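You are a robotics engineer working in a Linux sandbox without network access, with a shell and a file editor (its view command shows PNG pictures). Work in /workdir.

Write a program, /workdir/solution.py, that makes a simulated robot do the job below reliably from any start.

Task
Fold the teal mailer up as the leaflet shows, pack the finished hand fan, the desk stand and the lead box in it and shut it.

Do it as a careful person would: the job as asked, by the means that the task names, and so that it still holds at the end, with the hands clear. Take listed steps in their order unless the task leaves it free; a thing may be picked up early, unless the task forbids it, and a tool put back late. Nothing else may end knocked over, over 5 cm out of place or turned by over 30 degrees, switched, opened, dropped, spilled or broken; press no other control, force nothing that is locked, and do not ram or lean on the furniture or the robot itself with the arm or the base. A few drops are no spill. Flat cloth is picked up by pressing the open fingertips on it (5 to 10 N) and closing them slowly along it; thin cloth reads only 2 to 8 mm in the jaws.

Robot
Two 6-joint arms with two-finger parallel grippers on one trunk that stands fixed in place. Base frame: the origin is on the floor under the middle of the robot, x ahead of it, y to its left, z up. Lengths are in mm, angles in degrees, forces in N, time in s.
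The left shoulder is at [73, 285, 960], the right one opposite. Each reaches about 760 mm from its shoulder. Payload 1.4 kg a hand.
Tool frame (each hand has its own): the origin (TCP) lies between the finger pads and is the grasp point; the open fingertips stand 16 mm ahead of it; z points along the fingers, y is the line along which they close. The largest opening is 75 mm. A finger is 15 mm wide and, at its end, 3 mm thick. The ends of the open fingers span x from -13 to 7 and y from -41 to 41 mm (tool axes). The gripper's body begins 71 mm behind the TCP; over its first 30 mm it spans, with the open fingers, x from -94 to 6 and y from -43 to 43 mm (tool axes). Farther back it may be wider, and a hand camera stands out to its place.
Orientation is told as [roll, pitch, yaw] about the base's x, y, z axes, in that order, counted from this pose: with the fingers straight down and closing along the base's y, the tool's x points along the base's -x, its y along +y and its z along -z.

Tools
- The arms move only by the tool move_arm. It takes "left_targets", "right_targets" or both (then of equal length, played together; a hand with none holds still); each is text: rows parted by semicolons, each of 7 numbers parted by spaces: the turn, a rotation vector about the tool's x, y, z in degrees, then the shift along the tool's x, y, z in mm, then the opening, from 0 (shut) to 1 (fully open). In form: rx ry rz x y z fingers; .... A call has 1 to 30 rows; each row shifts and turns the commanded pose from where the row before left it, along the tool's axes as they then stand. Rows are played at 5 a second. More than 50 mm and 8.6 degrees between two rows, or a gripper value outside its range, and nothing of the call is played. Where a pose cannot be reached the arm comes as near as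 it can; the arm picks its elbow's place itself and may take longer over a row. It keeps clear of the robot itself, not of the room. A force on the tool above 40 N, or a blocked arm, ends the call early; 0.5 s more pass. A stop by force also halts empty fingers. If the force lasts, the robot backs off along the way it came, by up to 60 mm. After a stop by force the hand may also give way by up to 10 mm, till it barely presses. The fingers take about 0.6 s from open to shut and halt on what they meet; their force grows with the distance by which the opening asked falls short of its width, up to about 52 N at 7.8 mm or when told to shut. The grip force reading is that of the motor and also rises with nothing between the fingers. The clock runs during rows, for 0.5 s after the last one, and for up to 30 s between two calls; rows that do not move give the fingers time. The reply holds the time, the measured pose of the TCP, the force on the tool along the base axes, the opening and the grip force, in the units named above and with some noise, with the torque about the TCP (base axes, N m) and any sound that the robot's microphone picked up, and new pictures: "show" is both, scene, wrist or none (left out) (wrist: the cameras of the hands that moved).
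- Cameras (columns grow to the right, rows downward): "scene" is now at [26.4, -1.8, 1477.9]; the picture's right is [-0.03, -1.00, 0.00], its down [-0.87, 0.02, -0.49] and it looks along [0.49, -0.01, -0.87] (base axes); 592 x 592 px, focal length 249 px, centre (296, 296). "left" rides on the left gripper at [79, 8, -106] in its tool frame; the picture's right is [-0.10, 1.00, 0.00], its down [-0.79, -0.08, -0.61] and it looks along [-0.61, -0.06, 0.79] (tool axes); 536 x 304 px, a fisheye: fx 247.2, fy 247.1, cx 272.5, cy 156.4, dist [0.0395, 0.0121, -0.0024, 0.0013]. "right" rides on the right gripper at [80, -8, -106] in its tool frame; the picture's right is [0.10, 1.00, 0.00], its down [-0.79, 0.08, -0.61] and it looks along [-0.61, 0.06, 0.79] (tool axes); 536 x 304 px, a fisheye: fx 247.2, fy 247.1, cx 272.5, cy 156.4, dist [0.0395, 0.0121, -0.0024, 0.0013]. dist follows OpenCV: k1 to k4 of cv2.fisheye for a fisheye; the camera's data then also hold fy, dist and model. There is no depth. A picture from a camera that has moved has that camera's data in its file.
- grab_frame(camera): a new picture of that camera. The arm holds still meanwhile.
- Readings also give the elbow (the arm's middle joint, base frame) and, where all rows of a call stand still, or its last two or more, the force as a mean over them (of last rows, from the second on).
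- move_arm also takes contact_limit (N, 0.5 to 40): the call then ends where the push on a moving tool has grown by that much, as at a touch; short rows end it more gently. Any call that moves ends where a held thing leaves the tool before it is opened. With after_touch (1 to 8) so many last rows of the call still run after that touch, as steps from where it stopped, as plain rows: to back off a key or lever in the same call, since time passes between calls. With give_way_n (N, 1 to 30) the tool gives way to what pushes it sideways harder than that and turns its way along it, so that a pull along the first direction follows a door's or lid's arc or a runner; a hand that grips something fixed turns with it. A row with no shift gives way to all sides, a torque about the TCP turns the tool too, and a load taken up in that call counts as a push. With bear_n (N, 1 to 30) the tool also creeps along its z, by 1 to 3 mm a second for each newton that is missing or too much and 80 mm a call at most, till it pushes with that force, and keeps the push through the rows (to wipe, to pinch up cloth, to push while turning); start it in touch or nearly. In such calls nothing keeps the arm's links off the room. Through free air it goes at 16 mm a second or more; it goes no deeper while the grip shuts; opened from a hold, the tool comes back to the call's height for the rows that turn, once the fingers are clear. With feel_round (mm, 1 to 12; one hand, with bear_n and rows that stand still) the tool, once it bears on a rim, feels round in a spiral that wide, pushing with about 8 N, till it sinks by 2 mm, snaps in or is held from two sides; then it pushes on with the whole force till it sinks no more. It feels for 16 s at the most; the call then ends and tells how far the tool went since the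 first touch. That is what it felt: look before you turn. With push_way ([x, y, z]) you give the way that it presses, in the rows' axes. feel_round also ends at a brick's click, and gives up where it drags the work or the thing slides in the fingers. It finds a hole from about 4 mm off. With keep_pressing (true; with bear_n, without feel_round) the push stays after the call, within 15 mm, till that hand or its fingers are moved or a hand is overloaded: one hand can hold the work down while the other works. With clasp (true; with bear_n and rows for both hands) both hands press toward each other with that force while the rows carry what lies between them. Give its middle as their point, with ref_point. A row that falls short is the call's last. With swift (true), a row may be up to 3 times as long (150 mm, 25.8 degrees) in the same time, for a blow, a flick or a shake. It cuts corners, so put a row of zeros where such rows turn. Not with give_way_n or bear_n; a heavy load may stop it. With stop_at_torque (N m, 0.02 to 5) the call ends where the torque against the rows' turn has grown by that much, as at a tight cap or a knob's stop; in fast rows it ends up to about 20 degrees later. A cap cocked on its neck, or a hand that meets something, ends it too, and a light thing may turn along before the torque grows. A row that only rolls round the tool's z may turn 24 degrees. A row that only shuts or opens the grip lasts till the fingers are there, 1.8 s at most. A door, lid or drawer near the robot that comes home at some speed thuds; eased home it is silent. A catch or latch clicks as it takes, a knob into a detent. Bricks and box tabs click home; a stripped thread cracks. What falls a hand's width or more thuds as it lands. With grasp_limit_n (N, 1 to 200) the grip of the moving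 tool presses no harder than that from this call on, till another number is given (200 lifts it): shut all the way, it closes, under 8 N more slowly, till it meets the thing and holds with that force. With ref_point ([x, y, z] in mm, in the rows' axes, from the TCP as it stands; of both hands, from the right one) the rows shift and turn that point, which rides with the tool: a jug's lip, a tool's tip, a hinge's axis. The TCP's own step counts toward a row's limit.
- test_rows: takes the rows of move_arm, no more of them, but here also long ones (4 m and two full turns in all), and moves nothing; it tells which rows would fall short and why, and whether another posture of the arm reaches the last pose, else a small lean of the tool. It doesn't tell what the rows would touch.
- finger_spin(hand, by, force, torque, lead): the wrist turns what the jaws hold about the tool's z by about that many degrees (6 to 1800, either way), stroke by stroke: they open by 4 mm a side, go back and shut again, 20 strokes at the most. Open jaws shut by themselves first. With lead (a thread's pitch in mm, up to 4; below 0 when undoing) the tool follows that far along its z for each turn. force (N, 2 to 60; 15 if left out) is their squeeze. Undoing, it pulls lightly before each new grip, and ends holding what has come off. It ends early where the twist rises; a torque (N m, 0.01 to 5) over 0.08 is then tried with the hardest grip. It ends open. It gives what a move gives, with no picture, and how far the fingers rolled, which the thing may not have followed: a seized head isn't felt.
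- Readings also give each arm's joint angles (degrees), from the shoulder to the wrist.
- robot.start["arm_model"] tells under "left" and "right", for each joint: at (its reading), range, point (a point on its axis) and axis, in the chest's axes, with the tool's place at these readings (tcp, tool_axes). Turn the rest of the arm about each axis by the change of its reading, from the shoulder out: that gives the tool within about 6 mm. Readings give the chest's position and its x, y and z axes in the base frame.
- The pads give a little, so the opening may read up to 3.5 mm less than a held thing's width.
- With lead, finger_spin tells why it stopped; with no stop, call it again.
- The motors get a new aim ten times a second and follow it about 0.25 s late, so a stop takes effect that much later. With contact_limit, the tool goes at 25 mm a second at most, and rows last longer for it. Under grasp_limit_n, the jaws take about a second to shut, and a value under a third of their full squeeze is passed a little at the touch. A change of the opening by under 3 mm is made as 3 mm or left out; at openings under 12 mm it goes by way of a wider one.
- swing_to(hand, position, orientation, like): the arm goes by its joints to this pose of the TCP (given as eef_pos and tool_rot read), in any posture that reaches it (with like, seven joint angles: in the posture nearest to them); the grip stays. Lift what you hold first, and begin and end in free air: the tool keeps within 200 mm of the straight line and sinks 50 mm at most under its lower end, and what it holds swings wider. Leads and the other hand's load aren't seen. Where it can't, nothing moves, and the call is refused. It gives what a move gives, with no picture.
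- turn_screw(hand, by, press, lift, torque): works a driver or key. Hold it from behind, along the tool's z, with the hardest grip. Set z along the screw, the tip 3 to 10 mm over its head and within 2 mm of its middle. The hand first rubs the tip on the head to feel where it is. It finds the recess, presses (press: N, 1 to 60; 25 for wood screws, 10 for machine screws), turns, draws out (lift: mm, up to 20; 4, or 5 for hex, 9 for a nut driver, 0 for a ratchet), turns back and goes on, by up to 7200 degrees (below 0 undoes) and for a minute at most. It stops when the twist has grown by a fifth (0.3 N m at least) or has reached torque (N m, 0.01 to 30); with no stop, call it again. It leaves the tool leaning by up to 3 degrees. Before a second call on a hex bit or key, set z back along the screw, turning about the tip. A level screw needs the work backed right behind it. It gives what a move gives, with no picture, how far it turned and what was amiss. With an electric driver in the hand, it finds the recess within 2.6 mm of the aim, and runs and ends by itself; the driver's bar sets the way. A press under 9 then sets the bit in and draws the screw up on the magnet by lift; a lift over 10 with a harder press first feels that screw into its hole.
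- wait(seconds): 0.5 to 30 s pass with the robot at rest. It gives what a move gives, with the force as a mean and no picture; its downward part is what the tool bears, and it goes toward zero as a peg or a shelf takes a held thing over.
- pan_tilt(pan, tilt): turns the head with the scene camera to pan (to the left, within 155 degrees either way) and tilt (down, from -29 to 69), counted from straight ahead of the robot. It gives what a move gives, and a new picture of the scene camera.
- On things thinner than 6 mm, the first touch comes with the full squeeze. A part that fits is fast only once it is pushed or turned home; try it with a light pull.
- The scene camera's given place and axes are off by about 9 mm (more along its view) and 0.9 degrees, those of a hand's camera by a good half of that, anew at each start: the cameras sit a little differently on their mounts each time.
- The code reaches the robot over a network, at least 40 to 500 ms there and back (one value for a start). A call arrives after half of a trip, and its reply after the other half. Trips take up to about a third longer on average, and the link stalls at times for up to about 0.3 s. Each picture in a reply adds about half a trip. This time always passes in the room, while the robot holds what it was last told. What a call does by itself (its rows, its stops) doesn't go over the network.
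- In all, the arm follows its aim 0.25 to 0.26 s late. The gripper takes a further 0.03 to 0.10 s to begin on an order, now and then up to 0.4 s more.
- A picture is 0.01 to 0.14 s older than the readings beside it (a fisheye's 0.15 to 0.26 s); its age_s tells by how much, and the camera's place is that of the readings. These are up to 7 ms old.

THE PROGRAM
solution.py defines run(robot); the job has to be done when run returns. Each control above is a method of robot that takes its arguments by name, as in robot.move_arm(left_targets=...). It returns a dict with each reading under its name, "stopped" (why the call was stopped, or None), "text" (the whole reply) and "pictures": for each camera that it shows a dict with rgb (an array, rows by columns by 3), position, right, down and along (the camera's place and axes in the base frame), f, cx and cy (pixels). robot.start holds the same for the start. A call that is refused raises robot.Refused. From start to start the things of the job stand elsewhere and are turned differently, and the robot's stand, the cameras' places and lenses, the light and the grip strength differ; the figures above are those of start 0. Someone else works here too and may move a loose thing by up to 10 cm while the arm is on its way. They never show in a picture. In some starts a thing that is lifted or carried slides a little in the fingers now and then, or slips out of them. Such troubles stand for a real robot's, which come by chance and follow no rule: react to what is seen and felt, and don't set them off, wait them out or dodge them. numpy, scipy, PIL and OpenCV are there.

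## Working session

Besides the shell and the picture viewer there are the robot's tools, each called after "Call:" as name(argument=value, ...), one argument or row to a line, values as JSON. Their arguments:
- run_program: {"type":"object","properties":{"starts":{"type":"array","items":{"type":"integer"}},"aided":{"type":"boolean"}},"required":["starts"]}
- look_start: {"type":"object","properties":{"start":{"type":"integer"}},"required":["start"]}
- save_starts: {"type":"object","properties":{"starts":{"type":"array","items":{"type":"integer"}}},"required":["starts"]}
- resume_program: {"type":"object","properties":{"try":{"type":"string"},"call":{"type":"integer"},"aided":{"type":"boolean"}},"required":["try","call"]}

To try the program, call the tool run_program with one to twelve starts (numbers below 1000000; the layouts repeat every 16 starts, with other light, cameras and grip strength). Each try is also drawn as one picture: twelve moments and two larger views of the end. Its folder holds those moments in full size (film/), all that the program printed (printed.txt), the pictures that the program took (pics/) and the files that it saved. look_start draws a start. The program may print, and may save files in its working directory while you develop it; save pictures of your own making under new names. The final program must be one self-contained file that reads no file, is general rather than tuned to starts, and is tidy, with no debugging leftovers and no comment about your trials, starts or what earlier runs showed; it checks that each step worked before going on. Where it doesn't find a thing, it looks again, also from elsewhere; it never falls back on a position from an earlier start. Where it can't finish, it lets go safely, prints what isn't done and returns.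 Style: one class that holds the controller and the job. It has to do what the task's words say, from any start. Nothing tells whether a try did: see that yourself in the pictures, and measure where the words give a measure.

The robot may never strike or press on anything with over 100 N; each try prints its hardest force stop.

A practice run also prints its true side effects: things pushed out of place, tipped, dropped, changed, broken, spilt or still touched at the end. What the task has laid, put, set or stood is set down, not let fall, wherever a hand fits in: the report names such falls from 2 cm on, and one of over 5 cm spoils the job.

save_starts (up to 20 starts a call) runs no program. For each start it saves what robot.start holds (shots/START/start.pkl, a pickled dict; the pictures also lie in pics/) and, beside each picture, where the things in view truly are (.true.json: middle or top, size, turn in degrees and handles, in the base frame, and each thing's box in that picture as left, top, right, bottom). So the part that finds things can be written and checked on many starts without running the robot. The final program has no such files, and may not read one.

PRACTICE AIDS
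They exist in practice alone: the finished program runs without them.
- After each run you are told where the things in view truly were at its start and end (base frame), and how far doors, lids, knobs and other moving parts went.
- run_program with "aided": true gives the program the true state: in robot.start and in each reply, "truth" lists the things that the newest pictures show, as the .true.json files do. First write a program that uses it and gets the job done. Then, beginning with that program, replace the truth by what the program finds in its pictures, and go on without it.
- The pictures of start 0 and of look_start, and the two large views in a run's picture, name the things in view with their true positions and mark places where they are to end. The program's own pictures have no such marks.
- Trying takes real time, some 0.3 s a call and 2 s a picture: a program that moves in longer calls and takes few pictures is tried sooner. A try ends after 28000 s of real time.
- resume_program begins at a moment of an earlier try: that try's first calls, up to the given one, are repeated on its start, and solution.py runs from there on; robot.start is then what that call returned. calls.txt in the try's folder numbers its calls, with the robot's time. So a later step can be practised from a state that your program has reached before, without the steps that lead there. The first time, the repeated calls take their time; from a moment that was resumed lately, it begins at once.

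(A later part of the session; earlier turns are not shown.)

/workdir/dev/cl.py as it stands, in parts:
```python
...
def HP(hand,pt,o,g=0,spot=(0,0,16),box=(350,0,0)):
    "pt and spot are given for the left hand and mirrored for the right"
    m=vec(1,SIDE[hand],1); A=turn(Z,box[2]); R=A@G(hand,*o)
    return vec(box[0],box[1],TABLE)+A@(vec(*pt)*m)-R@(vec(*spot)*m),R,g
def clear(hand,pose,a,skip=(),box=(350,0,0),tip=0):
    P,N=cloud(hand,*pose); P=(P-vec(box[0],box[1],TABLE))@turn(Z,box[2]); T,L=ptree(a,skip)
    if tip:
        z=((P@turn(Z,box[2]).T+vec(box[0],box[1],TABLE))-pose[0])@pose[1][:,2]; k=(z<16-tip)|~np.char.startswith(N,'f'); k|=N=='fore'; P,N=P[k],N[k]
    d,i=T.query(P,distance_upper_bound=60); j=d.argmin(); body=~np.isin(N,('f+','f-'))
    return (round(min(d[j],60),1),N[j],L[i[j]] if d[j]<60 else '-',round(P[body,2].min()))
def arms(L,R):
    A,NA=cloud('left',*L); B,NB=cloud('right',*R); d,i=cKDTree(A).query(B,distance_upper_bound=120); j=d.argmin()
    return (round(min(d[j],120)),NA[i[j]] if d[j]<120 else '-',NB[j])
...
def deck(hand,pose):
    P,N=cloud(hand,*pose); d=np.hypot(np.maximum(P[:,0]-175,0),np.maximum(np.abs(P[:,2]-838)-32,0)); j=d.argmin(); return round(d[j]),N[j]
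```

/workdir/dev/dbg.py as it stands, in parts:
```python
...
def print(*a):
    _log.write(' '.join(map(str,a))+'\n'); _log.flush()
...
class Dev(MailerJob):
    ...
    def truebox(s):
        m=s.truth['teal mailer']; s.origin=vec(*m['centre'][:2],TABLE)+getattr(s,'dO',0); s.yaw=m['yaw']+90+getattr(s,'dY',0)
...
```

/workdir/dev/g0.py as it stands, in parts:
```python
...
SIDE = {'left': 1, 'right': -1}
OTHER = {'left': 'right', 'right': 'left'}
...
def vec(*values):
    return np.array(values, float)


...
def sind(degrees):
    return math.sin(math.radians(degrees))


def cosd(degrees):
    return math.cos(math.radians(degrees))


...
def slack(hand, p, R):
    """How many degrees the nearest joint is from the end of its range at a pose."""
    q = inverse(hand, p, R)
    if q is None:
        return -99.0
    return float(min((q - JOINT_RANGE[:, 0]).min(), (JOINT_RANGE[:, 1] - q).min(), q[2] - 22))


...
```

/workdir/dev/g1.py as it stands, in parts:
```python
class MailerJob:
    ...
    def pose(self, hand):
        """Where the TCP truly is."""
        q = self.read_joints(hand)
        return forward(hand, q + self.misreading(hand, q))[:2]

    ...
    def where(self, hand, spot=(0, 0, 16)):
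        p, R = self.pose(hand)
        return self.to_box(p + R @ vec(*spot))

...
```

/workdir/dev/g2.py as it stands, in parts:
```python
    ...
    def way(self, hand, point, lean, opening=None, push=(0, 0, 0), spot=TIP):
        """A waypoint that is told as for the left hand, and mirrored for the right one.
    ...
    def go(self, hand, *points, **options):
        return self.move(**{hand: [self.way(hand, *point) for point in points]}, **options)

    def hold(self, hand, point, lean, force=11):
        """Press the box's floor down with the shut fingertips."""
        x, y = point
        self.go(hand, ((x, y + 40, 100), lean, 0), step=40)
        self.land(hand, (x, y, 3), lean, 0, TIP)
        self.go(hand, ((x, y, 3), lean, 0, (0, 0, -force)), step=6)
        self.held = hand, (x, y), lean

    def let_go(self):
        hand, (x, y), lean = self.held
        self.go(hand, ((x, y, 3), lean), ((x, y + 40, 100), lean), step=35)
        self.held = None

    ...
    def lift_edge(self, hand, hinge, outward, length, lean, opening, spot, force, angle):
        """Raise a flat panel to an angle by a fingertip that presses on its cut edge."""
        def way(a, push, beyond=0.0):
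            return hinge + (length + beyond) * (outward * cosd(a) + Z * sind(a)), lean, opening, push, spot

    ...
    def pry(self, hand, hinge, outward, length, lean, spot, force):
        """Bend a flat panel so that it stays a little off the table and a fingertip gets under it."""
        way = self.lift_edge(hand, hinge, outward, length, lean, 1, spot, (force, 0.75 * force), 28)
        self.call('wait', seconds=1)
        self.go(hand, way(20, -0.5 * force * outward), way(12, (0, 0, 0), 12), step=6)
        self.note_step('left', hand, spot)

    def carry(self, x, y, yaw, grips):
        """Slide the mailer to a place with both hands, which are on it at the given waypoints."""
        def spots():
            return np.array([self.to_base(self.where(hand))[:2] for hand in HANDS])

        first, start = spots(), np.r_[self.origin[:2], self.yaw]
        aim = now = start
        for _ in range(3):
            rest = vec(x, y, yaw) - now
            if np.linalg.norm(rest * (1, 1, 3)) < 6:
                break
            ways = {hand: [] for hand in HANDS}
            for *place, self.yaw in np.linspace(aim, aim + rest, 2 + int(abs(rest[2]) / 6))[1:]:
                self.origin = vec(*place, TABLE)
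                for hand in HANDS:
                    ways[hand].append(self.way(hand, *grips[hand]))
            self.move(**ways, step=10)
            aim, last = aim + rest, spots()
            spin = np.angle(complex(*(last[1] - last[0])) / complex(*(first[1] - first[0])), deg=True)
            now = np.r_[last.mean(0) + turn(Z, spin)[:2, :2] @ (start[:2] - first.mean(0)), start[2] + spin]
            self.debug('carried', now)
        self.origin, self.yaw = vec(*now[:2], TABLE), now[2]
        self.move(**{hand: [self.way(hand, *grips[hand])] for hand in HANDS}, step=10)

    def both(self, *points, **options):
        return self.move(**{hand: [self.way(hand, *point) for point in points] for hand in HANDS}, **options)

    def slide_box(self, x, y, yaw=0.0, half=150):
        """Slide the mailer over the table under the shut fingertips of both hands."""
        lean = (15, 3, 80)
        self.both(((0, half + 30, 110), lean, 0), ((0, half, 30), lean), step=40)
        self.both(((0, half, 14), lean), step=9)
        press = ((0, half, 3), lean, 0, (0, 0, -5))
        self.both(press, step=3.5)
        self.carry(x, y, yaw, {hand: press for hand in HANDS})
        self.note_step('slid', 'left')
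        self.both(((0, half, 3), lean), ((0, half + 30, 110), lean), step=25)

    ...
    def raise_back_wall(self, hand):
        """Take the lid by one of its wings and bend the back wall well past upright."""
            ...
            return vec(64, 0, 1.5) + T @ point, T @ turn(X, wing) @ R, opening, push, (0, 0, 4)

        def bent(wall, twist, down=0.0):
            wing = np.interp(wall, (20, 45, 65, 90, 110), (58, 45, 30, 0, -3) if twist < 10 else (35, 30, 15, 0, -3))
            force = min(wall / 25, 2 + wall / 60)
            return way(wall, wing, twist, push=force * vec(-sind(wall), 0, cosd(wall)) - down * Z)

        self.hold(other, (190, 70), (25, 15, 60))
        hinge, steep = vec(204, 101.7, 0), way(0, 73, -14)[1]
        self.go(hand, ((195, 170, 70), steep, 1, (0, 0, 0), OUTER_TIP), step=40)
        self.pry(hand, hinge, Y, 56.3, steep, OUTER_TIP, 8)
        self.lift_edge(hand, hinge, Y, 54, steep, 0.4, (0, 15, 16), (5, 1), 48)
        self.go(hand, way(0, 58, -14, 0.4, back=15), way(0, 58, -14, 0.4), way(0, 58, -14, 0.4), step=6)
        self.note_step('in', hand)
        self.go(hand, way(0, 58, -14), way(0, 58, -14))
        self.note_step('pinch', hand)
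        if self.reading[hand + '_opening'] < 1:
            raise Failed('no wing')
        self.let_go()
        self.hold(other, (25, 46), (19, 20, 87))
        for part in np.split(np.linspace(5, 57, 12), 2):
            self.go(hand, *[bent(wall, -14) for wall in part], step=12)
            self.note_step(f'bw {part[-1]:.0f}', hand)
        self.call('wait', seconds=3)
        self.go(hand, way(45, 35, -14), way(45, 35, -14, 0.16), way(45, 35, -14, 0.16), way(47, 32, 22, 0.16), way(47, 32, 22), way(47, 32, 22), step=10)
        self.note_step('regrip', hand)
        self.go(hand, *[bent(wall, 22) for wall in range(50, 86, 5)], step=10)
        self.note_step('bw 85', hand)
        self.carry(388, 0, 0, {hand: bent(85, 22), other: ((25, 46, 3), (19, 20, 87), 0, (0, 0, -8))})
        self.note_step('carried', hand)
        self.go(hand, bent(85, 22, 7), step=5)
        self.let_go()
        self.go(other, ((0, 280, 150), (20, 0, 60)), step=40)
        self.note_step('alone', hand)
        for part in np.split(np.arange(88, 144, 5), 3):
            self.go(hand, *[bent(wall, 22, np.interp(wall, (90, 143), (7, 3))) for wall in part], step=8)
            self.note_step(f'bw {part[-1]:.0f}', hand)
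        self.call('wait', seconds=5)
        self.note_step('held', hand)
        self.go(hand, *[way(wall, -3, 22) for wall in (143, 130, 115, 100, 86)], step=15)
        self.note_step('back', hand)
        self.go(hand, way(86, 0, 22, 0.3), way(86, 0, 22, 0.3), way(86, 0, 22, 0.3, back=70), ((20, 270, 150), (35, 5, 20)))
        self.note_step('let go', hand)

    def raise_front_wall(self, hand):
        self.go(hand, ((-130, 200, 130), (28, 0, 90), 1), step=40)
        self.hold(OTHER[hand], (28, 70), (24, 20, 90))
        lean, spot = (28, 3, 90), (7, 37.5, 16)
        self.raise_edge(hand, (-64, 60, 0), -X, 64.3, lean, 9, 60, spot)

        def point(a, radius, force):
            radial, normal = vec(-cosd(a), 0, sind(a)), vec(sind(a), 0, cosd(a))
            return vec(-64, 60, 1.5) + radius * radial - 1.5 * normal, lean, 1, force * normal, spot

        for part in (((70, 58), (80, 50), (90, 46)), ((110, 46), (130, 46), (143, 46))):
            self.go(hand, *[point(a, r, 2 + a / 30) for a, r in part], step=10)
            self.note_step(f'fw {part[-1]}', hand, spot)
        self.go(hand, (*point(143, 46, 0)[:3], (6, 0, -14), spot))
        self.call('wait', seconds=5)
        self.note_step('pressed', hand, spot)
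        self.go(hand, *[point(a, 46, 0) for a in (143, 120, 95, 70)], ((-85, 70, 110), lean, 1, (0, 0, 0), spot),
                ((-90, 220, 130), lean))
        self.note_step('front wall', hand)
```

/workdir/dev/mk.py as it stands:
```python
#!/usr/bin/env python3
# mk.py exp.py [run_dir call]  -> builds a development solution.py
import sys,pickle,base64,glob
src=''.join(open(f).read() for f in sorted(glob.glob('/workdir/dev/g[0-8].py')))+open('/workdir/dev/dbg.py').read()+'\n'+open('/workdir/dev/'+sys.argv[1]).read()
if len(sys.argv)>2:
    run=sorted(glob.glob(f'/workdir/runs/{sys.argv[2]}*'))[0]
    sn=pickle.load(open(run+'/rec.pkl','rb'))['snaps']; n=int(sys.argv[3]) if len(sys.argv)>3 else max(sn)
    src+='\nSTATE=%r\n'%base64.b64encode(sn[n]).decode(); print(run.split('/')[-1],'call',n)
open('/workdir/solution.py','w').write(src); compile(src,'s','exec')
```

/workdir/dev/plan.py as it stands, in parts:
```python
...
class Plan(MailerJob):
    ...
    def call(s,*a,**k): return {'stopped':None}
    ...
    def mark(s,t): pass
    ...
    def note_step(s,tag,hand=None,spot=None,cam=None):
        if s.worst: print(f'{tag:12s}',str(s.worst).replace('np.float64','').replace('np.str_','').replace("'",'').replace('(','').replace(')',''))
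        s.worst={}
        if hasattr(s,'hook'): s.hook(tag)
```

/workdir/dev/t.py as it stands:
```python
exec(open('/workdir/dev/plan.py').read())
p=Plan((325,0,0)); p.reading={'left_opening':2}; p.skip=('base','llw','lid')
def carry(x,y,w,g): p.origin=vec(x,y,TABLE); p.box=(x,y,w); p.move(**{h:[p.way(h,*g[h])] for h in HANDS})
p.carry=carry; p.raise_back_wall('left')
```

Call:
resume_program(
  try="028_start0",
  call=43,
  aided=true,
)

```text
start 0: the program ran to its end; ended at 133 s after 42 calls; force stops 1, the hardest at 40 N; side effects: fan box is still touched; fan box left dust is still touched; picture: runs/031_start0/film.png
truly, at the start (base frame, mm): teal mailer middle [402.0, -107.0, 741.0], turned -88.0 degrees; finished hand fan middle [641.0, 224.0, 762.0], turned 95.0 degrees; teal mailer inside top [406.0, -107.0, 743.0], turned -88.0 degrees; desk stand middle [478.0, -407.0, 753.0], turned -51.0 degrees; lead box middle [575.0, -397.0, 751.0], turned 175.0 degrees; teal mailer left front ear middle [303.0, 29.0, 741.0], turned to -0.0 degrees (shut 90.0, open 0.0); teal mailer front wall middle [306.0, -109.0, 741.0], turned to 0.0 degrees (shut 90.0, open 0.0); teal mailer left outer wall middle [398.0, 39.0, 741.0], turned to 0.0 degrees (shut 90.0, open 0.0); teal mailer left wall top middle [397.0, 75.0, 741.0], turned to 0.0 degrees (shut 90.0, open 0.0); teal mailer left inner wall middle [396.0, 110.0, 741.0], turned to 0.0 degrees (shut 90.0, open 0.0); teal mailer left back ear middle [493.0, 35.0, 741.0], turned to 0.0 degrees (shut 90.0, open 0.0); folded orange t-shirt middle [510.0, -624.0, 769.0], turned -89.0 degrees; teal mailer right front ear middle [311.0, -248.0, 741.0], turned to -0.0 degrees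 (shut 90.0, open 0.0); folded orange t-shirt middle [516.0, -632.0, 749.0], turned -91.0 degrees; teal mailer back wall middle [499.0, -104.0, 741.0], turned to -0.0 degrees (shut 90.0, open 0.0); teal mailer right outer wall middle [406.0, -253.0, 741.0], turned to 0.0 degrees (shut 90.0, open 0.0)
truly, at the end (base frame, mm): teal mailer middle [342.0, -8.0, 741.0], turned -91.0 degrees; finished hand fan middle [641.0, 224.0, 762.0], turned 95.0 degrees; teal mailer inside top [346.0, -8.0, 743.0], turned -91.0 degrees; lead box middle [575.0, -397.0, 751.0], turned 175.0 degrees; teal mailer left lid wing middle [441.0, 116.0, 865.0], turned to 6.3 degrees (shut 90.0, open 0.0); teal mailer back wall middle [418.0, -9.0, 772.0], turned to 69.1 degrees (shut 90.0, open 0.0); teal mailer right outer wall middle [340.0, -154.0, 742.0], turned to 0.1 degrees (shut 90.0, open 0.0); teal mailer right back ear middle [415.0, -148.0, 771.0], turned to 0.1 degrees (shut 90.0, open 0.0); teal mailer left back ear middle [420.0, 129.0, 771.0], turned to 0.0 degrees (shut 90.0, open 0.0); teal mailer front wall middle [246.0, -6.0, 742.0], turned to 0.0 degrees (shut 90.0, open 0.0); teal mailer lid middle [441.0, -10.0, 864.0], turned to 10.2 degrees (shut 90.0, open 0.0); teal mailer right wall top middle [339.0, -190.0, 742.0], turned to 0.4 degrees (shut 90.0, open 0.0); teal mailer right front ear middle [245.0, -145.0, 742.0], turned to 0.0 degrees (shut 90.0, open 0.0); teal mailer right lid wing middle [439.0, -136.0, 865.0], turned to 0.2 degrees (shut 90.0, open 0.0); teal mailer tuck flap middle [458.0, -10.0, 953.0], turned to 0.1 degrees (shut 90.0, open 0.0); teal mailer left outer wall middle [345.0, 138.0, 742.0], turned to 0.1 degrees (shut 90.0, open 0.0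)
truly, parts that move: teal mailer left front ear turns from 90 (shut) to 0 (open) degrees: -0 at the start, -0 to -0 on the way, 0 at the end; teal mailer front wall turns from 90 (shut) to 0 (open) degrees: 0 at the start, 0 to 0 on the way, 0 at the end; teal mailer left outer wall turns from 90 (shut) to 0 (open) degrees: 0 at the start, 0 to 0.1 on the way, 0.1 at the end; teal mailer left wall top turns from 90 (shut) to 0 (open) degrees: 0 at the start, 0 to 0.5 on the way, 0.5 at the end; teal mailer left inner wall turns from 90 (shut) to 0 (open) degrees: 0 at the start, 0 to 0 on the way, -0 at the end; teal mailer left back ear turns from 90 (shut) to 0 (open) degrees: 0 at the start, 0 to 0 on the way, 0 at the end; teal mailer right front ear turns from 90 (shut) to 0 (open) degrees: -0 at the start, -0 to -0 on the way, 0 at the end; teal mailer back wall turns from 90 (shut) to 0 (open) degrees: -0 at the start, -0 to 79.6 on the way, 69.1 at the end
```

```bash
cd /workdir && cat runs/031*/log.txt
```

```text
[55 85s] edge 28: l [203.4 149.6  32.6] e=[-0.6 -1.8  6.2] r=0.3 F=[-0.8  6.5 -1.9] o=75.0 | box 332 -5 742 0 0 lwing=30
[58 89s] left: l [206.4 164.1  19.4] e=[ 2.4 -4.4  5.2] r=1.1 F=[ 2.6  0.1 -0.3] o=74.6 | box 332 -5 742 0 0 lwing=13
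[64 100s] edge 48: l [203.4 138.1  42. ] e=[-0.6  0.3  1.9] r=0.6 F=[-1.2  2.  -2.8] o=30.2 | box 333 -5 742 0 0 lwing=50
[66 102s] in: l [206.4 125.1  20.8] e=[ 5.5 10.5 -1.3] r=2.6 F=[-3.9  2.5  1.4] o=30.2 | box 333 -5 742 0 0 lwing=33
[68 104s] pinch: l [207.  117.1  25.3] e=[6.1 2.5 3.1] r=1.5 F=[-3.3  3.2  3.6] o=2.1 | box 333 -4 742 0 0 lwing=57
[76 116s] bw 29: l [178.5 118.6  81.4] e=[ 3.7  2.4 -2.9] r=1.8 F=[ 3.7 -1.2 -4.8] o=2.1 | box 332 -8 741 0 0 bw=24 lwing=54 l=4
[78 118s] bw 57: l [131.8 123.4 121. ] e=[ 5.3  2.  -3.1] r=2.8 F=[ 2.4 -1.2 -1. ] o=2.1 | box 332 -8 741 0 0 bw=50 lwing=36 l=6
[81 126s] regrip: l [156.1 128.9 112. ] e=[13.4  6.1  6.7] r=2.6 F=[-1.7  0.7  1.4] o=2.2 | box 335 -8 741 -1 0 bw=38 lwing=34 l=9
[83 130s] bw 85: l [ 81.8 134.6 139.2] e=[7.8 8.1 8.6] r=2.1 F=[5.1 6.3 1.3] o=2.2 | box 336 -8 741 -2 0 bw=80 lwing=7 l=6
carried [349.8  -3.4  -6.7]
  # 85 move_arm ['stopped in row 3 (right hand): the force on the tool passed its limit at 40 N (the readings are from after the stop); the commanded pose is now the measured one']
EXC RuntimeError('stop') ['run:718', 'exp:724', 'raise_back_wall:634', 'carry:572', 'move:261', 'play:293', 'call:691']
== MARK end call 85 t 132.9
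```

```bash
cd /workdir
python3 - <<'E'
s=open('dev/g2.py').read()
a=s.index("        self.carry(388"); b=s.index("        self.go(hand, bent(85, 22, 7)")
s=s[:a]+s[b:]
s=s.replace("way(0, 73, -14)","way(0, 73, twist)").replace("58, -14","58, twist").replace("bent(wall, -14)","bent(wall, twist)").replace("35, -14","35, twist")
s=s.replace("        hinge, steep = vec(204","        twist = np.interp(self.origin[0], (315, 385), (-12, -20))\n        hinge, steep = vec(204")
s=s.replace("ways[hand].append(self.way(hand, *grips[hand]))","""p, R, opening, push = self.way(hand, *grips[hand])
                    drag = p - (ways[hand] or [self.goal[hand]])[-1][0]
                    ways[hand].append((p, R, opening, push + 3.5 * drag / (np.linalg.norm(drag) + 2)))""")
open('dev/g2.py','w').write(s)
E
cat > dev/e12.py <<'E'
def exp(s):
    s.slide_box(385,0,0); s.note_step('slid','left'); print(s.origin,s.yaw); s.truebox(); s.mark('slid')
    s.raise_back_wall('left'); print(s.origin,s.yaw); s.truebox(); s.mark('bw1')
E
sed -i 's/Plan((325,0,0))/Plan((385,0,0))/' dev/t.py; python3 dev/t.py | cut -c1-100;python3 dev/mk.py e12.py 017 34
```

```text
edge 28      {arms: 84, f-root, f+root, slack: 20, r, -116, -403, 195, deck: 106, f+, l, box: 18.5, 
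left         {arms: 86, f-root, f+root, slack: 37, l, 204, 118, 30, deck: 272, cam, l, box: 55.8, f-
edge 48      {arms: 113, f-root, f+root, slack: 36, l, 204, 123, 44, deck: 272, cam, l, box: 51.6, f
in           {arms: 120, -, f+, slack: 46, l, 202, 114, 22, deck: 265, cam, l, box: 54.1, f-, tf, l,
pinch        {arms: 120, -, f+, slack: 46, l, 202, 114, 22, deck: 270, cam, l, box: 52.9, f-, tf, l,
bw 29        {arms: 120, -, f+, slack: 35, r, 190, -110, 100, deck: 143, l4, r, box: 18.5, f-, rlw, 
bw 57        {arms: 120, -, f+, slack: 2, l, 127, 121, 125, deck: 130, l4, l, box: 21.5, cam, liw, l
regrip       {arms: 120, -, f+, slack: 22, l, 151, 121, 109, deck: 173, l4, l, box: 28.6, cam, liw, 
bw 85        {arms: 116, f-, f-root, slack: 21, l, 83, 126, 129, deck: 241, plate, l, box: 60, f+, -
alone        {arms: 116, f-, f-root, slack: 21, l, 73, 126, 130, deck: 143, l4, r, box: 36.2, f-, bw
bw 103       {arms: 120, -, f+, slack: 20, l, 67, 126, 130, deck: 198, plate, l, box: 60, f+, -, l, 
bw 123       {arms: 120, -, f+, slack: 21, l, 25, 126, 125, deck: 121, plate, l, box: 60, f+, -, l, 
bw 143       {arms: 120, -, f+, slack: 10, l, -38, 126, 80, deck: 40, l4, l, box: 56.0, cam, liw, l,
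back         {arms: 120, -, f+, slack: 10, l, -38, 126, 80, deck: 40, l4, l, box: 56.0, cam, liw, l,
let go       {arms: 120, -, f+, slack: 12, l, 74, 191, 156, deck: 158, cam, l, box: 60, f+, -, l, 73
017_start0 call 34
```

Call:
resume_program(
  try="017_start0",
  call=34,
  aided=true,
)

```text
start 0: the program ran to its end; ended at 155 s after 65 calls; force stops 0; side effects: none; picture: runs/032_start0/film.png
truly, at the start (base frame, mm): teal mailer middle [402.0, -107.0, 741.0], turned -88.0 degrees; finished hand fan middle [641.0, 224.0, 762.0], turned 95.0 degrees; teal mailer inside top [406.0, -107.0, 743.0], turned -88.0 degrees; desk stand middle [478.0, -407.0, 753.0], turned -51.0 degrees; lead box middle [575.0, -397.0, 751.0], turned 175.0 degrees; teal mailer left front ear middle [303.0, 29.0, 741.0], turned to -0.0 degrees (shut 90.0, open 0.0); teal mailer front wall middle [306.0, -109.0, 741.0], turned to 0.0 degrees (shut 90.0, open 0.0); teal mailer left outer wall middle [398.0, 39.0, 741.0], turned to 0.0 degrees (shut 90.0, open 0.0); teal mailer left wall top middle [397.0, 75.0, 741.0], turned to 0.0 degrees (shut 90.0, open 0.0); teal mailer left inner wall middle [396.0, 110.0, 741.0], turned to 0.0 degrees (shut 90.0, open 0.0); teal mailer left back ear middle [493.0, 35.0, 741.0], turned to 0.0 degrees (shut 90.0, open 0.0); folded orange t-shirt middle [510.0, -624.0, 769.0], turned -89.0 degrees; teal mailer right front ear middle [311.0, -248.0, 741.0], turned to -0.0 degrees (shut 90.0, open 0.0); folded orange t-shirt middle [516.0, -632.0, 749.0], turned -91.0 degrees; teal mailer back wall middle [499.0, -104.0, 741.0], turned to -0.0 degrees (shut 90.0, open 0.0); teal mailer right outer wall middle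 [406.0, -253.0, 741.0], turned to 0.0 degrees (shut 90.0, open 0.0)
truly, at the end (base frame, mm): teal mailer middle [362.0, -14.0, 741.0], turned -100.0 degrees; finished hand fan middle [641.0, 224.0, 762.0], turned 95.0 degrees; teal mailer inside top [366.0, -15.0, 743.0], turned -100.0 degrees; desk stand middle [478.0, -407.0, 753.0], turned -51.0 degrees; lead box middle [575.0, -397.0, 751.0], turned 175.0 degrees; teal mailer right lid wing middle [430.0, -154.0, 867.0], turned to 0.2 degrees (shut 90.0, open 0.0); teal mailer left inner wall middle [399.0, 200.0, 742.0], turned to -0.0 degrees (shut 90.0, open 0.0); teal mailer right back ear middle [409.0, -163.0, 772.0], turned to -1.1 degrees (shut 90.0, open 0.0); teal mailer right inner wall middle [325.0, -228.0, 742.0], turned to -0.1 degrees (shut 90.0, open 0.0); teal mailer left lid wing middle [467.0, 95.0, 868.0], turned to 15.8 degrees (shut 90.0, open 0.0); teal mailer right wall top middle [331.0, -193.0, 742.0], turned to 0.3 degrees (shut 90.0, open 0.0); teal mailer left wall top middle [393.0, 165.0, 742.0], turned to 0.4 degrees (shut 90.0, open 0.0); teal mailer right outer wall middle [337.0, -158.0, 742.0], turned to 0.1 degrees (shut 90.0, open 0.0); teal mailer left outer wall middle [387.0, 130.0, 742.0], turned to 0.3 degrees (shut 90.0, open 0.0); teal mailer left back ear middle [456.0, 110.0, 772.0], turned to -1.1 degrees (shut 90.0, open 0.0); teal mailer left front ear middle [292.0, 139.0, 742.0], turned to 1.3 degrees (shut 90.0, open 0.0)
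truly, parts that move: teal mailer left front ear turns from 90 (shut) to 0 (open) degrees: -0 at the start, -0 to 1.3 on the way, 1.3 at the end; teal mailer front wall turns from 90 (shut) to 0 (open) degrees: 0 at the start, 0 to 0.1 on the way, 0.1 at the end; teal mailer left outer wall turns from 90 (shut) to 0 (open) degrees: 0 at the start, 0 to 1.3 on the way, 0.3 at the end; teal mailer left wall top turns from 90 (shut) to 0 (open) degrees: 0 at the start, 0 to 0.6 on the way, 0.4 at the end; teal mailer left inner wall turns from 90 (shut) to 0 (open) degrees: 0 at the start, 0 to 0 on the way, -0 at the end; teal mailer left back ear turns from 90 (shut) to 0 (open) degrees: 0 at the start, -4.6 to 0.1 on the way, -1.1 at the end; teal mailer right front ear turns from 90 (shut) to 0 (open) degrees: -0 at the start, -0 to 0.1 on the way, 0.1 at the end; teal mailer back wall turns from 90 (shut) to 0 (open) degrees: -0 at the start, -0 to 89.5 on the way, 89.5 at the end
```

```bash
cd /workdir && cat runs/032*/log.txt
```

```text
carried [393.5  -5.3  -0.1]
carried [385.8   0.8   0.6]
[41 62s] slid: l [ -1.2 148.6   4.6] e=[-1.2 -1.4  1.6] r=0.6 F=[-1.2  1.4  5.7] o=0.0 | box 382 -6 741 2 0 
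[43 64s] slid: l [  5.4 176.8 113.2] e=[ 5.4 -3.2  3.2] r=1.5 F=[ 0.1 -0.5 -0.6] o=0.0 | box 382 -6 742 2 0 
[385.8   0.8 740. ] 0.6417425036198554
== MARK slid call 43 t 64.3
[55 84s] edge 28: l [203.6 147.8  33. ] e=[-0.4 -3.6  6.6] r=0.3 F=[-0.3  6.3 -1.7] o=75.0 | box 382 -6 742 2 0 lwing=30
[58 88s] left: l [206.2 165.2  19.5] e=[ 2.2 -3.3  5.3] r=1.0 F=[ 2.9  0.2 -0.9] o=74.6 | box 382 -6 742 2 0 lwing=13
[64 98s] edge 48: l [203.  138.8  40. ] e=[-1.   0.9 -0.1] r=0.9 F=[ 0.7  1.3 -2.2] o=30.2 | box 382 -6 742 2 0 lwing=47
[66 101s] in: l [207.2 125.7  20.6] e=[ 5.1 10.9 -1.9] r=2.8 F=[-4.9  4.   1.5] o=30.2 | box 382 -6 742 2 0 lwing=30
[68 102s] pinch: l [208.3 116.4  27.7] e=[6.2 1.6 5.3] r=1.5 F=[-2.9  3.1  3.6] o=2.1 | box 382 -6 742 2 0 lwing=57
[76 114s] bw 29: l [178.8 117.3  83.6] e=[ 3.1  0.9 -1.5] r=1.7 F=[ 4.4 -1.2 -3.6] o=2.1 | box 382 -10 741 2 0 bw=23 lwing=54 l=6
[78 117s] bw 57: l [133.2 122.4 123.6] e=[ 6.2  0.7 -1.6] r=4.0 F=[ 2.8 -1.8 -1.2] o=2.1 | box 382 -10 741 2 0 bw=52 lwing=37 l=3
[81 125s] regrip: l [154.5 128.8 108.9] e=[11.8  6.   3.7] r=2.5 F=[-0.4  1.3  1.8] o=2.1 | box 385 -9 741 0 0 bw=36 lwing=34 l=11
[83 129s] bw 85: l [ 81.6 136.6 134.3] e=[ 7.6 10.1  3.7] r=2.2 F=[5.7 5.  0.3] o=2.2 | box 386 -10 742 0 0 bw=79 lwing=8 l=6
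[87 134s] alone: l [ 66.3 127.1 131.9] e=[-7.7  0.6  1.3] r=1.7 F=[2.2 1.9 5.3] o=2.2 | box 354 -16 743 -5 1 lwing=10 l=8
[89 136s] bw 103: l [ 27.  125.8 130.4] e=[-8.7 -0.8  2.5] r=3.7 F=[1.2 4.  9.1] o=2.2 | box 342 -16 741 -8 0 bw=90 lwing=9 l=11
[91 139s] bw 123: l [-25.8 118.3 113.2] e=[-20.4  -8.2   2.4] r=5.7 F=[0.1 2.3 6.1] o=2.2 | box 339 -33 741 -8 0 lwing=6 l=4
[93 141s] bw 143: l [-59.6 114.8  84. ] e=[-20.9 -11.7   3.6] r=6.0 F=[-0.7  1.2  5.8] o=2.2 | box 347 -44 741 -7 0 lbe=-3 l=6 rbe=-3
[95 147s] held: l [-59.5 114.9  83.6] e=[-20.8 -11.7   3.1] r=5.7 F=[-1.6  1.6  5. ] o=2.2 | box 348 -44 741 -6 0 lbe=-5 l=6 rbe=-5
[97 151s] back: l [ 83.1 124.1 135.7] e=[ 8.7 -2.4  5.1] r=3.0 F=[-1.3 -1.2  1.4] o=2.1 | box 371 -17 744 -9 1 lwing=7
[99 155s] let go: l [ 20.5 266.8 153.6] e=[ 0.5 -3.2  3.6] r=1.3 F=[-2.7 -1.  -0.1] o=22.1 | box 362 -14 741 -10 0 lwing=16
[389.4  -9.7 740. ] 0.6404217751948806
== MARK bw1 call 99 t 155.1
== MARK end call 99 t 155.1
```

```bash
cd /workdir
python3 - <<'E'
s=open('dev/g2.py').read()
s=s.replace("way(0, 58, twist, 0.4, back=15), way(0, 58, twist, 0.4), way(0, 58, twist, 0.4)","way(0, 58, twist, 0.2, back=20), way(0, 58, twist, 0.2), way(0, 58, twist, 0.2)")
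a=s.index("        self.go(hand, *[bent(wall, 22) for wall in range(50, 86, 5)]"); b=s.index("        self.call('wait', seconds=5)\n        self.note_step('held'")
s=s[:a]+'''        self.let_go()
        self.hold(other, (-45, 70), (48, 22, 114))
        for part in np.array_split(np.arange(53, 144, 5), 4):
            self.go(hand, *[bent(wall, 22, np.interp(wall, (50, 70, 90, 143), (3, 6, 6, 3))) for wall in part], step=10)
            self.note_step(f'bw {part[-1]:.0f}', hand)
'''+s[b:]
s=s.replace("""((20, 270, 150), (35, 5, 20)))
""","""((20, 270, 150), (35, 5, 20)))
        self.let_go()
""")
s=s.replace("(35, 30, 15, 0, -3))","(35, 30, 15, -3, -8))").replace("way(wall, -3, 22) for wall in (143, 130, 115, 100, 86)","way(wall, -8, 22) for wall in (143, 130, 115, 100, 86)")
a=s.index("    def raise_front_wall(")
s=s[:a]+'''    def raise_front_wall(self, hand):
        """Pry the front wall up and push it well past upright with one fingertip."""
        hinge, lean, wide, narrow = vec(-64, 42, 0), (32, 17, 90), (7, -37.5, 16), (7, -15, 16)
        self.hold(OTHER[hand], (12, 40), (38, 6, 90))
        self.go(hand, ((-130, 90, 110), lean, 1, (0, 0, 0), wide), step=40)
        self.pry(hand, hinge, -X, 64.3, lean, wide, 9)
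        self.lift_edge(hand, hinge, -X, 62, lean, 0.4, narrow, (6, 2), 55)

        def way(a, radius, force, inward=0.0):
            radial, normal = vec(-cosd(a), 0, sind(a)), vec(sind(a), 0, cosd(a))
            return hinge + radius * radial - 1.5 * normal + 1.5 * Z, lean, 0.4, force * normal - inward * radial, narrow

        self.go(hand, way(65, 54, 2.5, 1), way(75, 48, 3, 2), way(88, 48, 3.5, 1), step=8)
        self.note_step('fw 88', hand, narrow)
        tip = self.where(hand, vec(*narrow) * (1, SIDE[hand], 1))
        radius = np.clip(np.hypot(tip[0] + 64, tip[2]), 40, 58)
        for part in np.split(np.linspace(95, 145, 6), 2):
            self.go(hand, *[way(a, radius, (a + 50) / 0.6 / radius, 1) for a in part], step=8)
            self.note_step(f'fw {part[-1]}', hand, narrow)
        self.call('wait', seconds=5)
        self.note_step('pressed', hand, narrow)
        self.go(hand, *[way(a, radius, 0) for a in (145, 125, 105, 85)], ((-75, 60, 110), lean, 0.4, (0, 0, 0), narrow), step=15)
        self.go(hand, ((-70, 240, 140), lean), step=40)
        self.let_go()
        self.note_step('front wall', hand)
'''
open('dev/g2.py','w').write(s)
E
cat > dev/t.py <<'E'
exec(open('/workdir/dev/plan.py').read())
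p=Plan((385,0,0)); p.reading={'left_opening':2}; p.skip=('base','fw'); p.a.update(bw=87)
def hook(t): p.a['fw']={'left':40,'edge 55':75,'fw 88':110,'fw 115.0':140,'pressed':100}.get(t,p.a.get('fw',0))
p.hook=hook; p.raise_front_wall('left')
p.skip=('base',); p.a.update(fw=143); print(clear('right',HP('right',(12,40,3),(38,6,90),box=p.box),p.a,p.skip,p.box))
p.a.update(fw=0,bw=143); print(clear('right',HP('right',(-45,70,3),(48,22,114),box=p.box),p.a,('base','fw','row'),p.box),deck('right',HP('right',(-45,70,3),(48,22,114),box=p.box)))
E
python3 dev/t.py
```

```text
edge 28      {arms: 22, f+root, plate, slack: 21, r, -128, -395, 193, deck: 10, f-root, l, box: 0.7, m5, tf, r, 12, -40, 31, low: 35, r}
left         {arms: 31, f+root, plate, slack: 28, l, -103, 39, 29, deck: 8, f-root, l, box: 60, f+, -, l, -89, 39, 36, low: 62, l}
edge 55      {arms: 45, f+root, plate, slack: 25, l, -120, 37, 18, deck: 13, f-root, l, box: 27.3, cam, lfe, l, -112, 37, 7, low: 47, l}
fw 88        {arms: 32, f+root, f+root, slack: 34, l, -74, 37, 57, deck: 65, f-root, l, box: 46.3, cam, lfe, l, -53, 37, 57, low: 94, l}
fw 115.0     {arms: 27, f+root, f+root, slack: 39, l, -47, 37, 58, deck: 91, f-root, l, box: 47.3, cam, lfe, l, -30, 37, 54, low: 94, l}
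fw 145.0     {arms: 14, f-root, plate, slack: 44, l, -23, 37, 50, deck: 112, f-root, l, box: 48.2, cam, lfe, l, -10, 37, 38, low: 78, l}
front wall   {arms: 14, f-root, plate, slack: 31, l, -66, 166, 131, deck: 83, f-root, l, box: 0.3, m5, tf, r, 12, -53, 35, low: 35, r}
(np.float64(0.8), np.str_('f+'), np.str_('fw'), 35)
(np.float64(0.2), np.str_('plate'), np.str_('rlw'), 20) (28, np.str_('l4'))
```

```bash
cd /workdir && cat >> dev/cl.py <<'E'
def optimize(score,lo,hi,n=250,seed=0,x0=None):
    "score(x) -> dict of margins; maximises the least"
    rng=np.random.default_rng(seed); lo,hi=vec(*lo),vec(*hi); f=lambda d:min(d.values())+0.03*np.mean(np.minimum(list(d.values()),50))
    best=(-1e9,)
    for i in range(n):
        x=vec(*x0) if i==0 and x0 is not None else lo+(hi-lo)*rng.random(len(lo)) if i<n//6 else np.clip(best[1]+(hi-lo)*rng.normal(size=len(lo))*0.25*(1.1-i/n)*(rng.random(len(lo))<0.5),lo,hi)
        d=score(np.round(x))
        if f(d)>best[0]: best=(f(d),np.round(x),d)
    print(best[1],{k:round(float(v)) for k,v in best[2].items()}); return best[1]
E
cat > dev/t.py <<'E'
exec(open('/workdir/dev/cl.py').read())
box=(385,0,0)
def sc(x):
    P=HP('right',(x[0],x[1],3),x[2:5],box=box); c=clear('right',P,dict(bw=145),('base','fw','row','rwt','riw','rfe'),box)
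    return dict(box=c[0],low=c[3]-5,deck=deck('right',P)[0]-10,slack=slack('right',*P[:2])*1.5)
optimize(sc,(-50,40,30,0,30),(-20,100,62,40,140),n=300)
box=(405,0,0)
def sc(x):
    H=HP('right',(x[0],x[1],3),x[2:5],box=box); d={}
    for k,a,pt,g in(('a',0,(-136,x[5],0),1),('b',143,(-24,x[5],31),0.4)):
        W=HP('left',pt,(x[6],x[7],90),g,(7,-37.5*g,16),box); A=dict(bw=88,fw=a)
        d['arms'+k]=arms(W,H)[0]-25; d['wslack'+k]=slack('left',*W[:2]); d['wdeck'+k]=deck('left',W)[0]
        d['wbox'+k]=clear('left',W,A,('base','fw'),box)[0]
    d['hbox']=clear('right',H,dict(bw=88,fw=140),('base','fw'),box)[0];d['hfw']=clear('right',H,dict(bw=88,fw=140),('base',),box)[0]+12; d['hslack']=slack('right',*H[:2]); d['lever']=(140-x[1]-x[5])/2; d['tip']=50-x[0]
    return d
optimize(sc,(5,20,20,0,40,25,20,14),(40,90,50,30,130,70,42,20),n=300)
E
time python3 dev/t.py
```

```text
[-36.  81.  31.   0.  92.] {'box': 0, 'low': 48, 'deck': 118, 'slack': 75}
[32. 48. 31. 20. 96. 56. 42. 19.] {'armsa': 34, 'wslacka': 20, 'wdecka': 26, 'wboxa': 41, 'armsb': 19, 'wslackb': 40, 'wdeckb': 129, 'wboxb': 36, 'hbox': 16, 'hfw': 16, 'hslack': 54, 'lever': 18, 'tip': 18}
real	2m45.820s
user	2m45.905s
sys	0m0.076s
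```

```bash
cd /workdir && python3 - <<'E'
s=open('dev/g2.py').read()
a=s.index("        self.let_go()\n        self.hold(other, (-45, 70)"); b=s.index("        self.call('wait', seconds=5)\n        self.note_step('held'")
s=s[:a]+'''        self.go(hand, *[bent(wall, 22, wall / 12) for wall in range(50, 86, 5)], step=10)
        self.origin = self.origin + (self.pose(hand)[0] - self.goal[hand][0]) * (1, 1, 0)
        self.go(hand, way(85, 5, 22, push=(-1.5, 0, -7)), step=10)
        self.let_go()
        self.note_step('alone', hand)
        for part in np.array_split(np.arange(88, 144, 5), 2):
            self.go(hand, *[way(wall, np.interp(wall, (85, 110), (5, -8)), 22, push=(-1.5, 0, -7)) for wall in part], step=10)
            self.note_step(f'bw {part[-1]:.0f}', hand)
'''+s[b:]
s=s.replace("""((20, 270, 150), (35, 5, 20)))
        self.let_go()
""","""((20, 270, 150), (35, 5, 20)))
""")
s=s.replace("vec(-64, 42, 0), (32, 17, 90)","vec(-64, 54, 0), (38, 17, 90)").replace("(12, 40), (38, 6, 90))","(26, 48), (31, 20, 96), 13)")
s=s.replace("lean = (15, 3, 80)\n        self.both(((0, half + 30, 110), lean, 0), ((0, half, 30), lean), step=40)\n        self.both(((0, half, 14), lean), step=9)\n        press = ((0, half, 3)",
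"lean = (20, 5, 85)\n        self.both(((-15, half + 50, 110), lean, 0), step=40)\n        self.both(((-15, half, 30), lean), step=22)\n        self.both(((-15, half, 14), lean), step=9)\n        press = ((-15, half, 3)")
s=s.replace("self.both(((0, half, 3), lean), ((0, half + 30, 110), lean), step=25)","self.both(((-15, half, 3), lean), ((-15, half + 50, 110), lean), step=25)")
open('dev/g2.py','w').write(s)
E
cat > dev/e12.py <<'E'
def exp(s):
    s.slide_box(405,0,0); s.note_step('slid','left'); print(s.origin,s.yaw); s.truebox(); s.mark('slid')
    s.raise_front_wall('left'); s.truebox(); s.mark('fw')
E
python3 dev/mk.py e12.py 032 99
```

```text
032_start0 call 99
```

Call:
resume_program(
  try="032_start0",
  call=99,
  aided=true,
)

```text
start 0: the program ran to its end; ended at 223 s after 43 calls; force stops 0; side effects: none; picture: runs/033_start0/film.png
truly, at the start (base frame, mm): teal mailer middle [402.0, -107.0, 741.0], turned -88.0 degrees; finished hand fan middle [641.0, 224.0, 762.0], turned 95.0 degrees; teal mailer inside top [406.0, -107.0, 743.0], turned -88.0 degrees; desk stand middle [478.0, -407.0, 753.0], turned -51.0 degrees; lead box middle [575.0, -397.0, 751.0], turned 175.0 degrees; teal mailer left front ear middle [303.0, 29.0, 741.0], turned to -0.0 degrees (shut 90.0, open 0.0); teal mailer front wall middle [306.0, -109.0, 741.0], turned to 0.0 degrees (shut 90.0, open 0.0); teal mailer left outer wall middle [398.0, 39.0, 741.0], turned to 0.0 degrees (shut 90.0, open 0.0); teal mailer left wall top middle [397.0, 75.0, 741.0], turned to 0.0 degrees (shut 90.0, open 0.0); teal mailer left inner wall middle [396.0, 110.0, 741.0], turned to 0.0 degrees (shut 90.0, open 0.0); teal mailer left back ear middle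 [493.0, 35.0, 741.0], turned to 0.0 degrees (shut 90.0, open 0.0); folded orange t-shirt middle [510.0, -624.0, 769.0], turned -89.0 degrees; teal mailer right front ear middle [311.0, -248.0, 741.0], turned to -0.0 degrees (shut 90.0, open 0.0); folded orange t-shirt middle [516.0, -632.0, 749.0], turned -91.0 degrees; teal mailer back wall middle [499.0, -104.0, 741.0], turned to -0.0 degrees (shut 90.0, open 0.0); teal mailer right outer wall middle [406.0, -253.0, 741.0], turned to 0.0 degrees (shut 90.0, open 0.0)
truly, at the end (base frame, mm): teal mailer middle [402.0, 6.0, 741.0], turned -92.0 degrees; finished hand fan middle [641.0, 224.0, 762.0], turned 95.0 degrees; teal mailer inside top [406.0, 6.0, 743.0], turned -92.0 degrees; lead box middle [575.0, -397.0, 751.0], turned 175.0 degrees; teal mailer right lid wing middle [499.0, -123.0, 865.0], turned to 0.2 degrees (shut 90.0, open 0.0); teal mailer right back ear middle [472.0, -134.0, 771.0], turned to -1.0 degrees (shut 90.0, open 0.0); teal mailer right outer wall middle [398.0, -140.0, 742.0], turned to 0.0 degrees (shut 90.0, open 0.0); teal mailer lid middle [503.0, 3.0, 864.0], turned to 0.4 degrees (shut 90.0, open 0.0); teal mailer back wall middle [476.0, 4.0, 773.0], turned to 73.1 degrees (shut 90.0, open 0.0); teal mailer right wall top middle [397.0, -175.0, 742.0], turned to 0.5 degrees (shut 90.0, open 0.0); teal mailer right front ear middle [303.0, -129.0, 742.0], turned to 0.1 degrees (shut 90.0, open 0.0); teal mailer right inner wall middle [396.0, -211.0, 742.0], turned to -0.1 degrees (shut 90.0, open 0.0); teal mailer tuck flap middle [529.0, 3.0, 951.0], turned to -0.9 degrees (shut 90.0, open 0.0); teal mailer left inner wall middle [409.0, 223.0, 742.0], turned to -0.0 degrees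 (shut 90.0, open 0.0); teal mailer front wall middle [306.0, 9.0, 741.0], turned to 0.0 degrees (shut 90.0, open 0.0); teal mailer left front ear middle [311.0, 148.0, 742.0], turned to 1.0 degrees (shut 90.0, open 0.0)
truly, parts that move: teal mailer left front ear turns from 90 (shut) to 0 (open) degrees: -0 at the start, -0 to 1.3 on the way, 1 at the end; teal mailer front wall turns from 90 (shut) to 0 (open) degrees: 0 at the start, 0 to 0.1 on the way, 0 at the end; teal mailer left outer wall turns from 90 (shut) to 0 (open) degrees: 0 at the start, 0 to 1.3 on the way, 0 at the end; teal mailer left wall top turns from 90 (shut) to 0 (open) degrees: 0 at the start, 0 to 0.6 on the way, 0.4 at the end; teal mailer left inner wall turns from 90 (shut) to 0 (open) degrees: 0 at the start, 0 to 0 on the way, -0 at the end; teal mailer left back ear turns from 90 (shut) to 0 (open) degrees: 0 at the start, -4.6 to 0.1 on the way, -1 at the end; teal mailer right front ear turns from 90 (shut) to 0 (open) degrees: -0 at the start, -0 to 0.1 on the way, 0.1 at the end; teal mailer back wall turns from 90 (shut) to 0 (open) degrees: -0 at the start, -0 to 89.5 on the way, 73.1 at the end
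```

```bash
cd /workdir && cat runs/033*/log.txt
```

```text
carried [401.4  -2.1  -3.7]
carried [407.6   0.5  -0. ]
[107 168s] slid: l [-16.3 151.2   4.8] e=[-1.3  1.2  1.8] r=1.2 F=[-2.4  1.   8.6] o=0.0 | box 395 3 741 -1 0 lwing=16
[109 170s] slid: l [ -9.6 196.5 113.8] e=[ 5.4 -3.5  3.8] r=1.5 F=[ 0.  -0.3 -0.6] o=0.0 | box 395 3 742 0 0 lwing=16
[407.6   0.5 740. ] -0.011592643268555136
== MARK slid call 109 t 170.1
[121 189s] edge 28: l [-73.9  40.2  57.7] e=[ 46.9 -13.8  27.5] r=10.2 F=[-0.3 -0.3 -2. ] o=74.8 | box 399 5 741 0 0 bw=73
[124 193s] left: l [-133.5   53.2   17.7] e=[ 5.1 -0.8  1.9] r=1.7 F=[-0.3 -0.2  2.7] o=74.8 | box 399 5 741 0 0 bw=73
[130 204s] edge 55: l [-85.   46.5  63.5] e=[14.6 -7.5 12.8] r=3.7 F=[-1.2 -0.2 -2.2] o=30.2 | box 402 6 741 -2 0 bw=73
[132 206s] fw 88: l [-48.6  52.3  59.4] e=[18.5 -1.7 10. ] r=3.8 F=[-2.4  0.4  0.5] o=30.2 | box 402 6 741 -2 0 bw=73
[134 208s] fw 115.0: l [-28.1  58.5  56.6] e=[12.7  4.5  1.9] r=3.2 F=[-3.6  0.8  0.1] o=30.2 | box 402 6 741 -2 0 bw=73 lwing=16
[136 210s] fw 145.0: l [-14.8  61.1  27.3] e=[ 2.5  7.1 -8.7] r=2.4 F=[-2.3  0.4  0.6] o=30.2 | box 403 6 741 -2 0 bw=73 lwing=16
[138 216s] pressed: l [-14.   60.6  27.9] e=[ 3.4  6.6 -8.1] r=2.4 F=[-1.9  0.3  0.7] o=30.2 | box 403 7 741 -2 0 bw=73 lwing=16
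[142 223s] front wall: l [-72.5 240.4 141.1] e=[-2.5  0.4  1.1] r=0.5 F=[-2.3 -1.1  0.4] o=30.2 | box 402 6 741 -2 0 bw=73
== MARK fw call 142 t 222.7
== MARK end call 142 t 222.7
```

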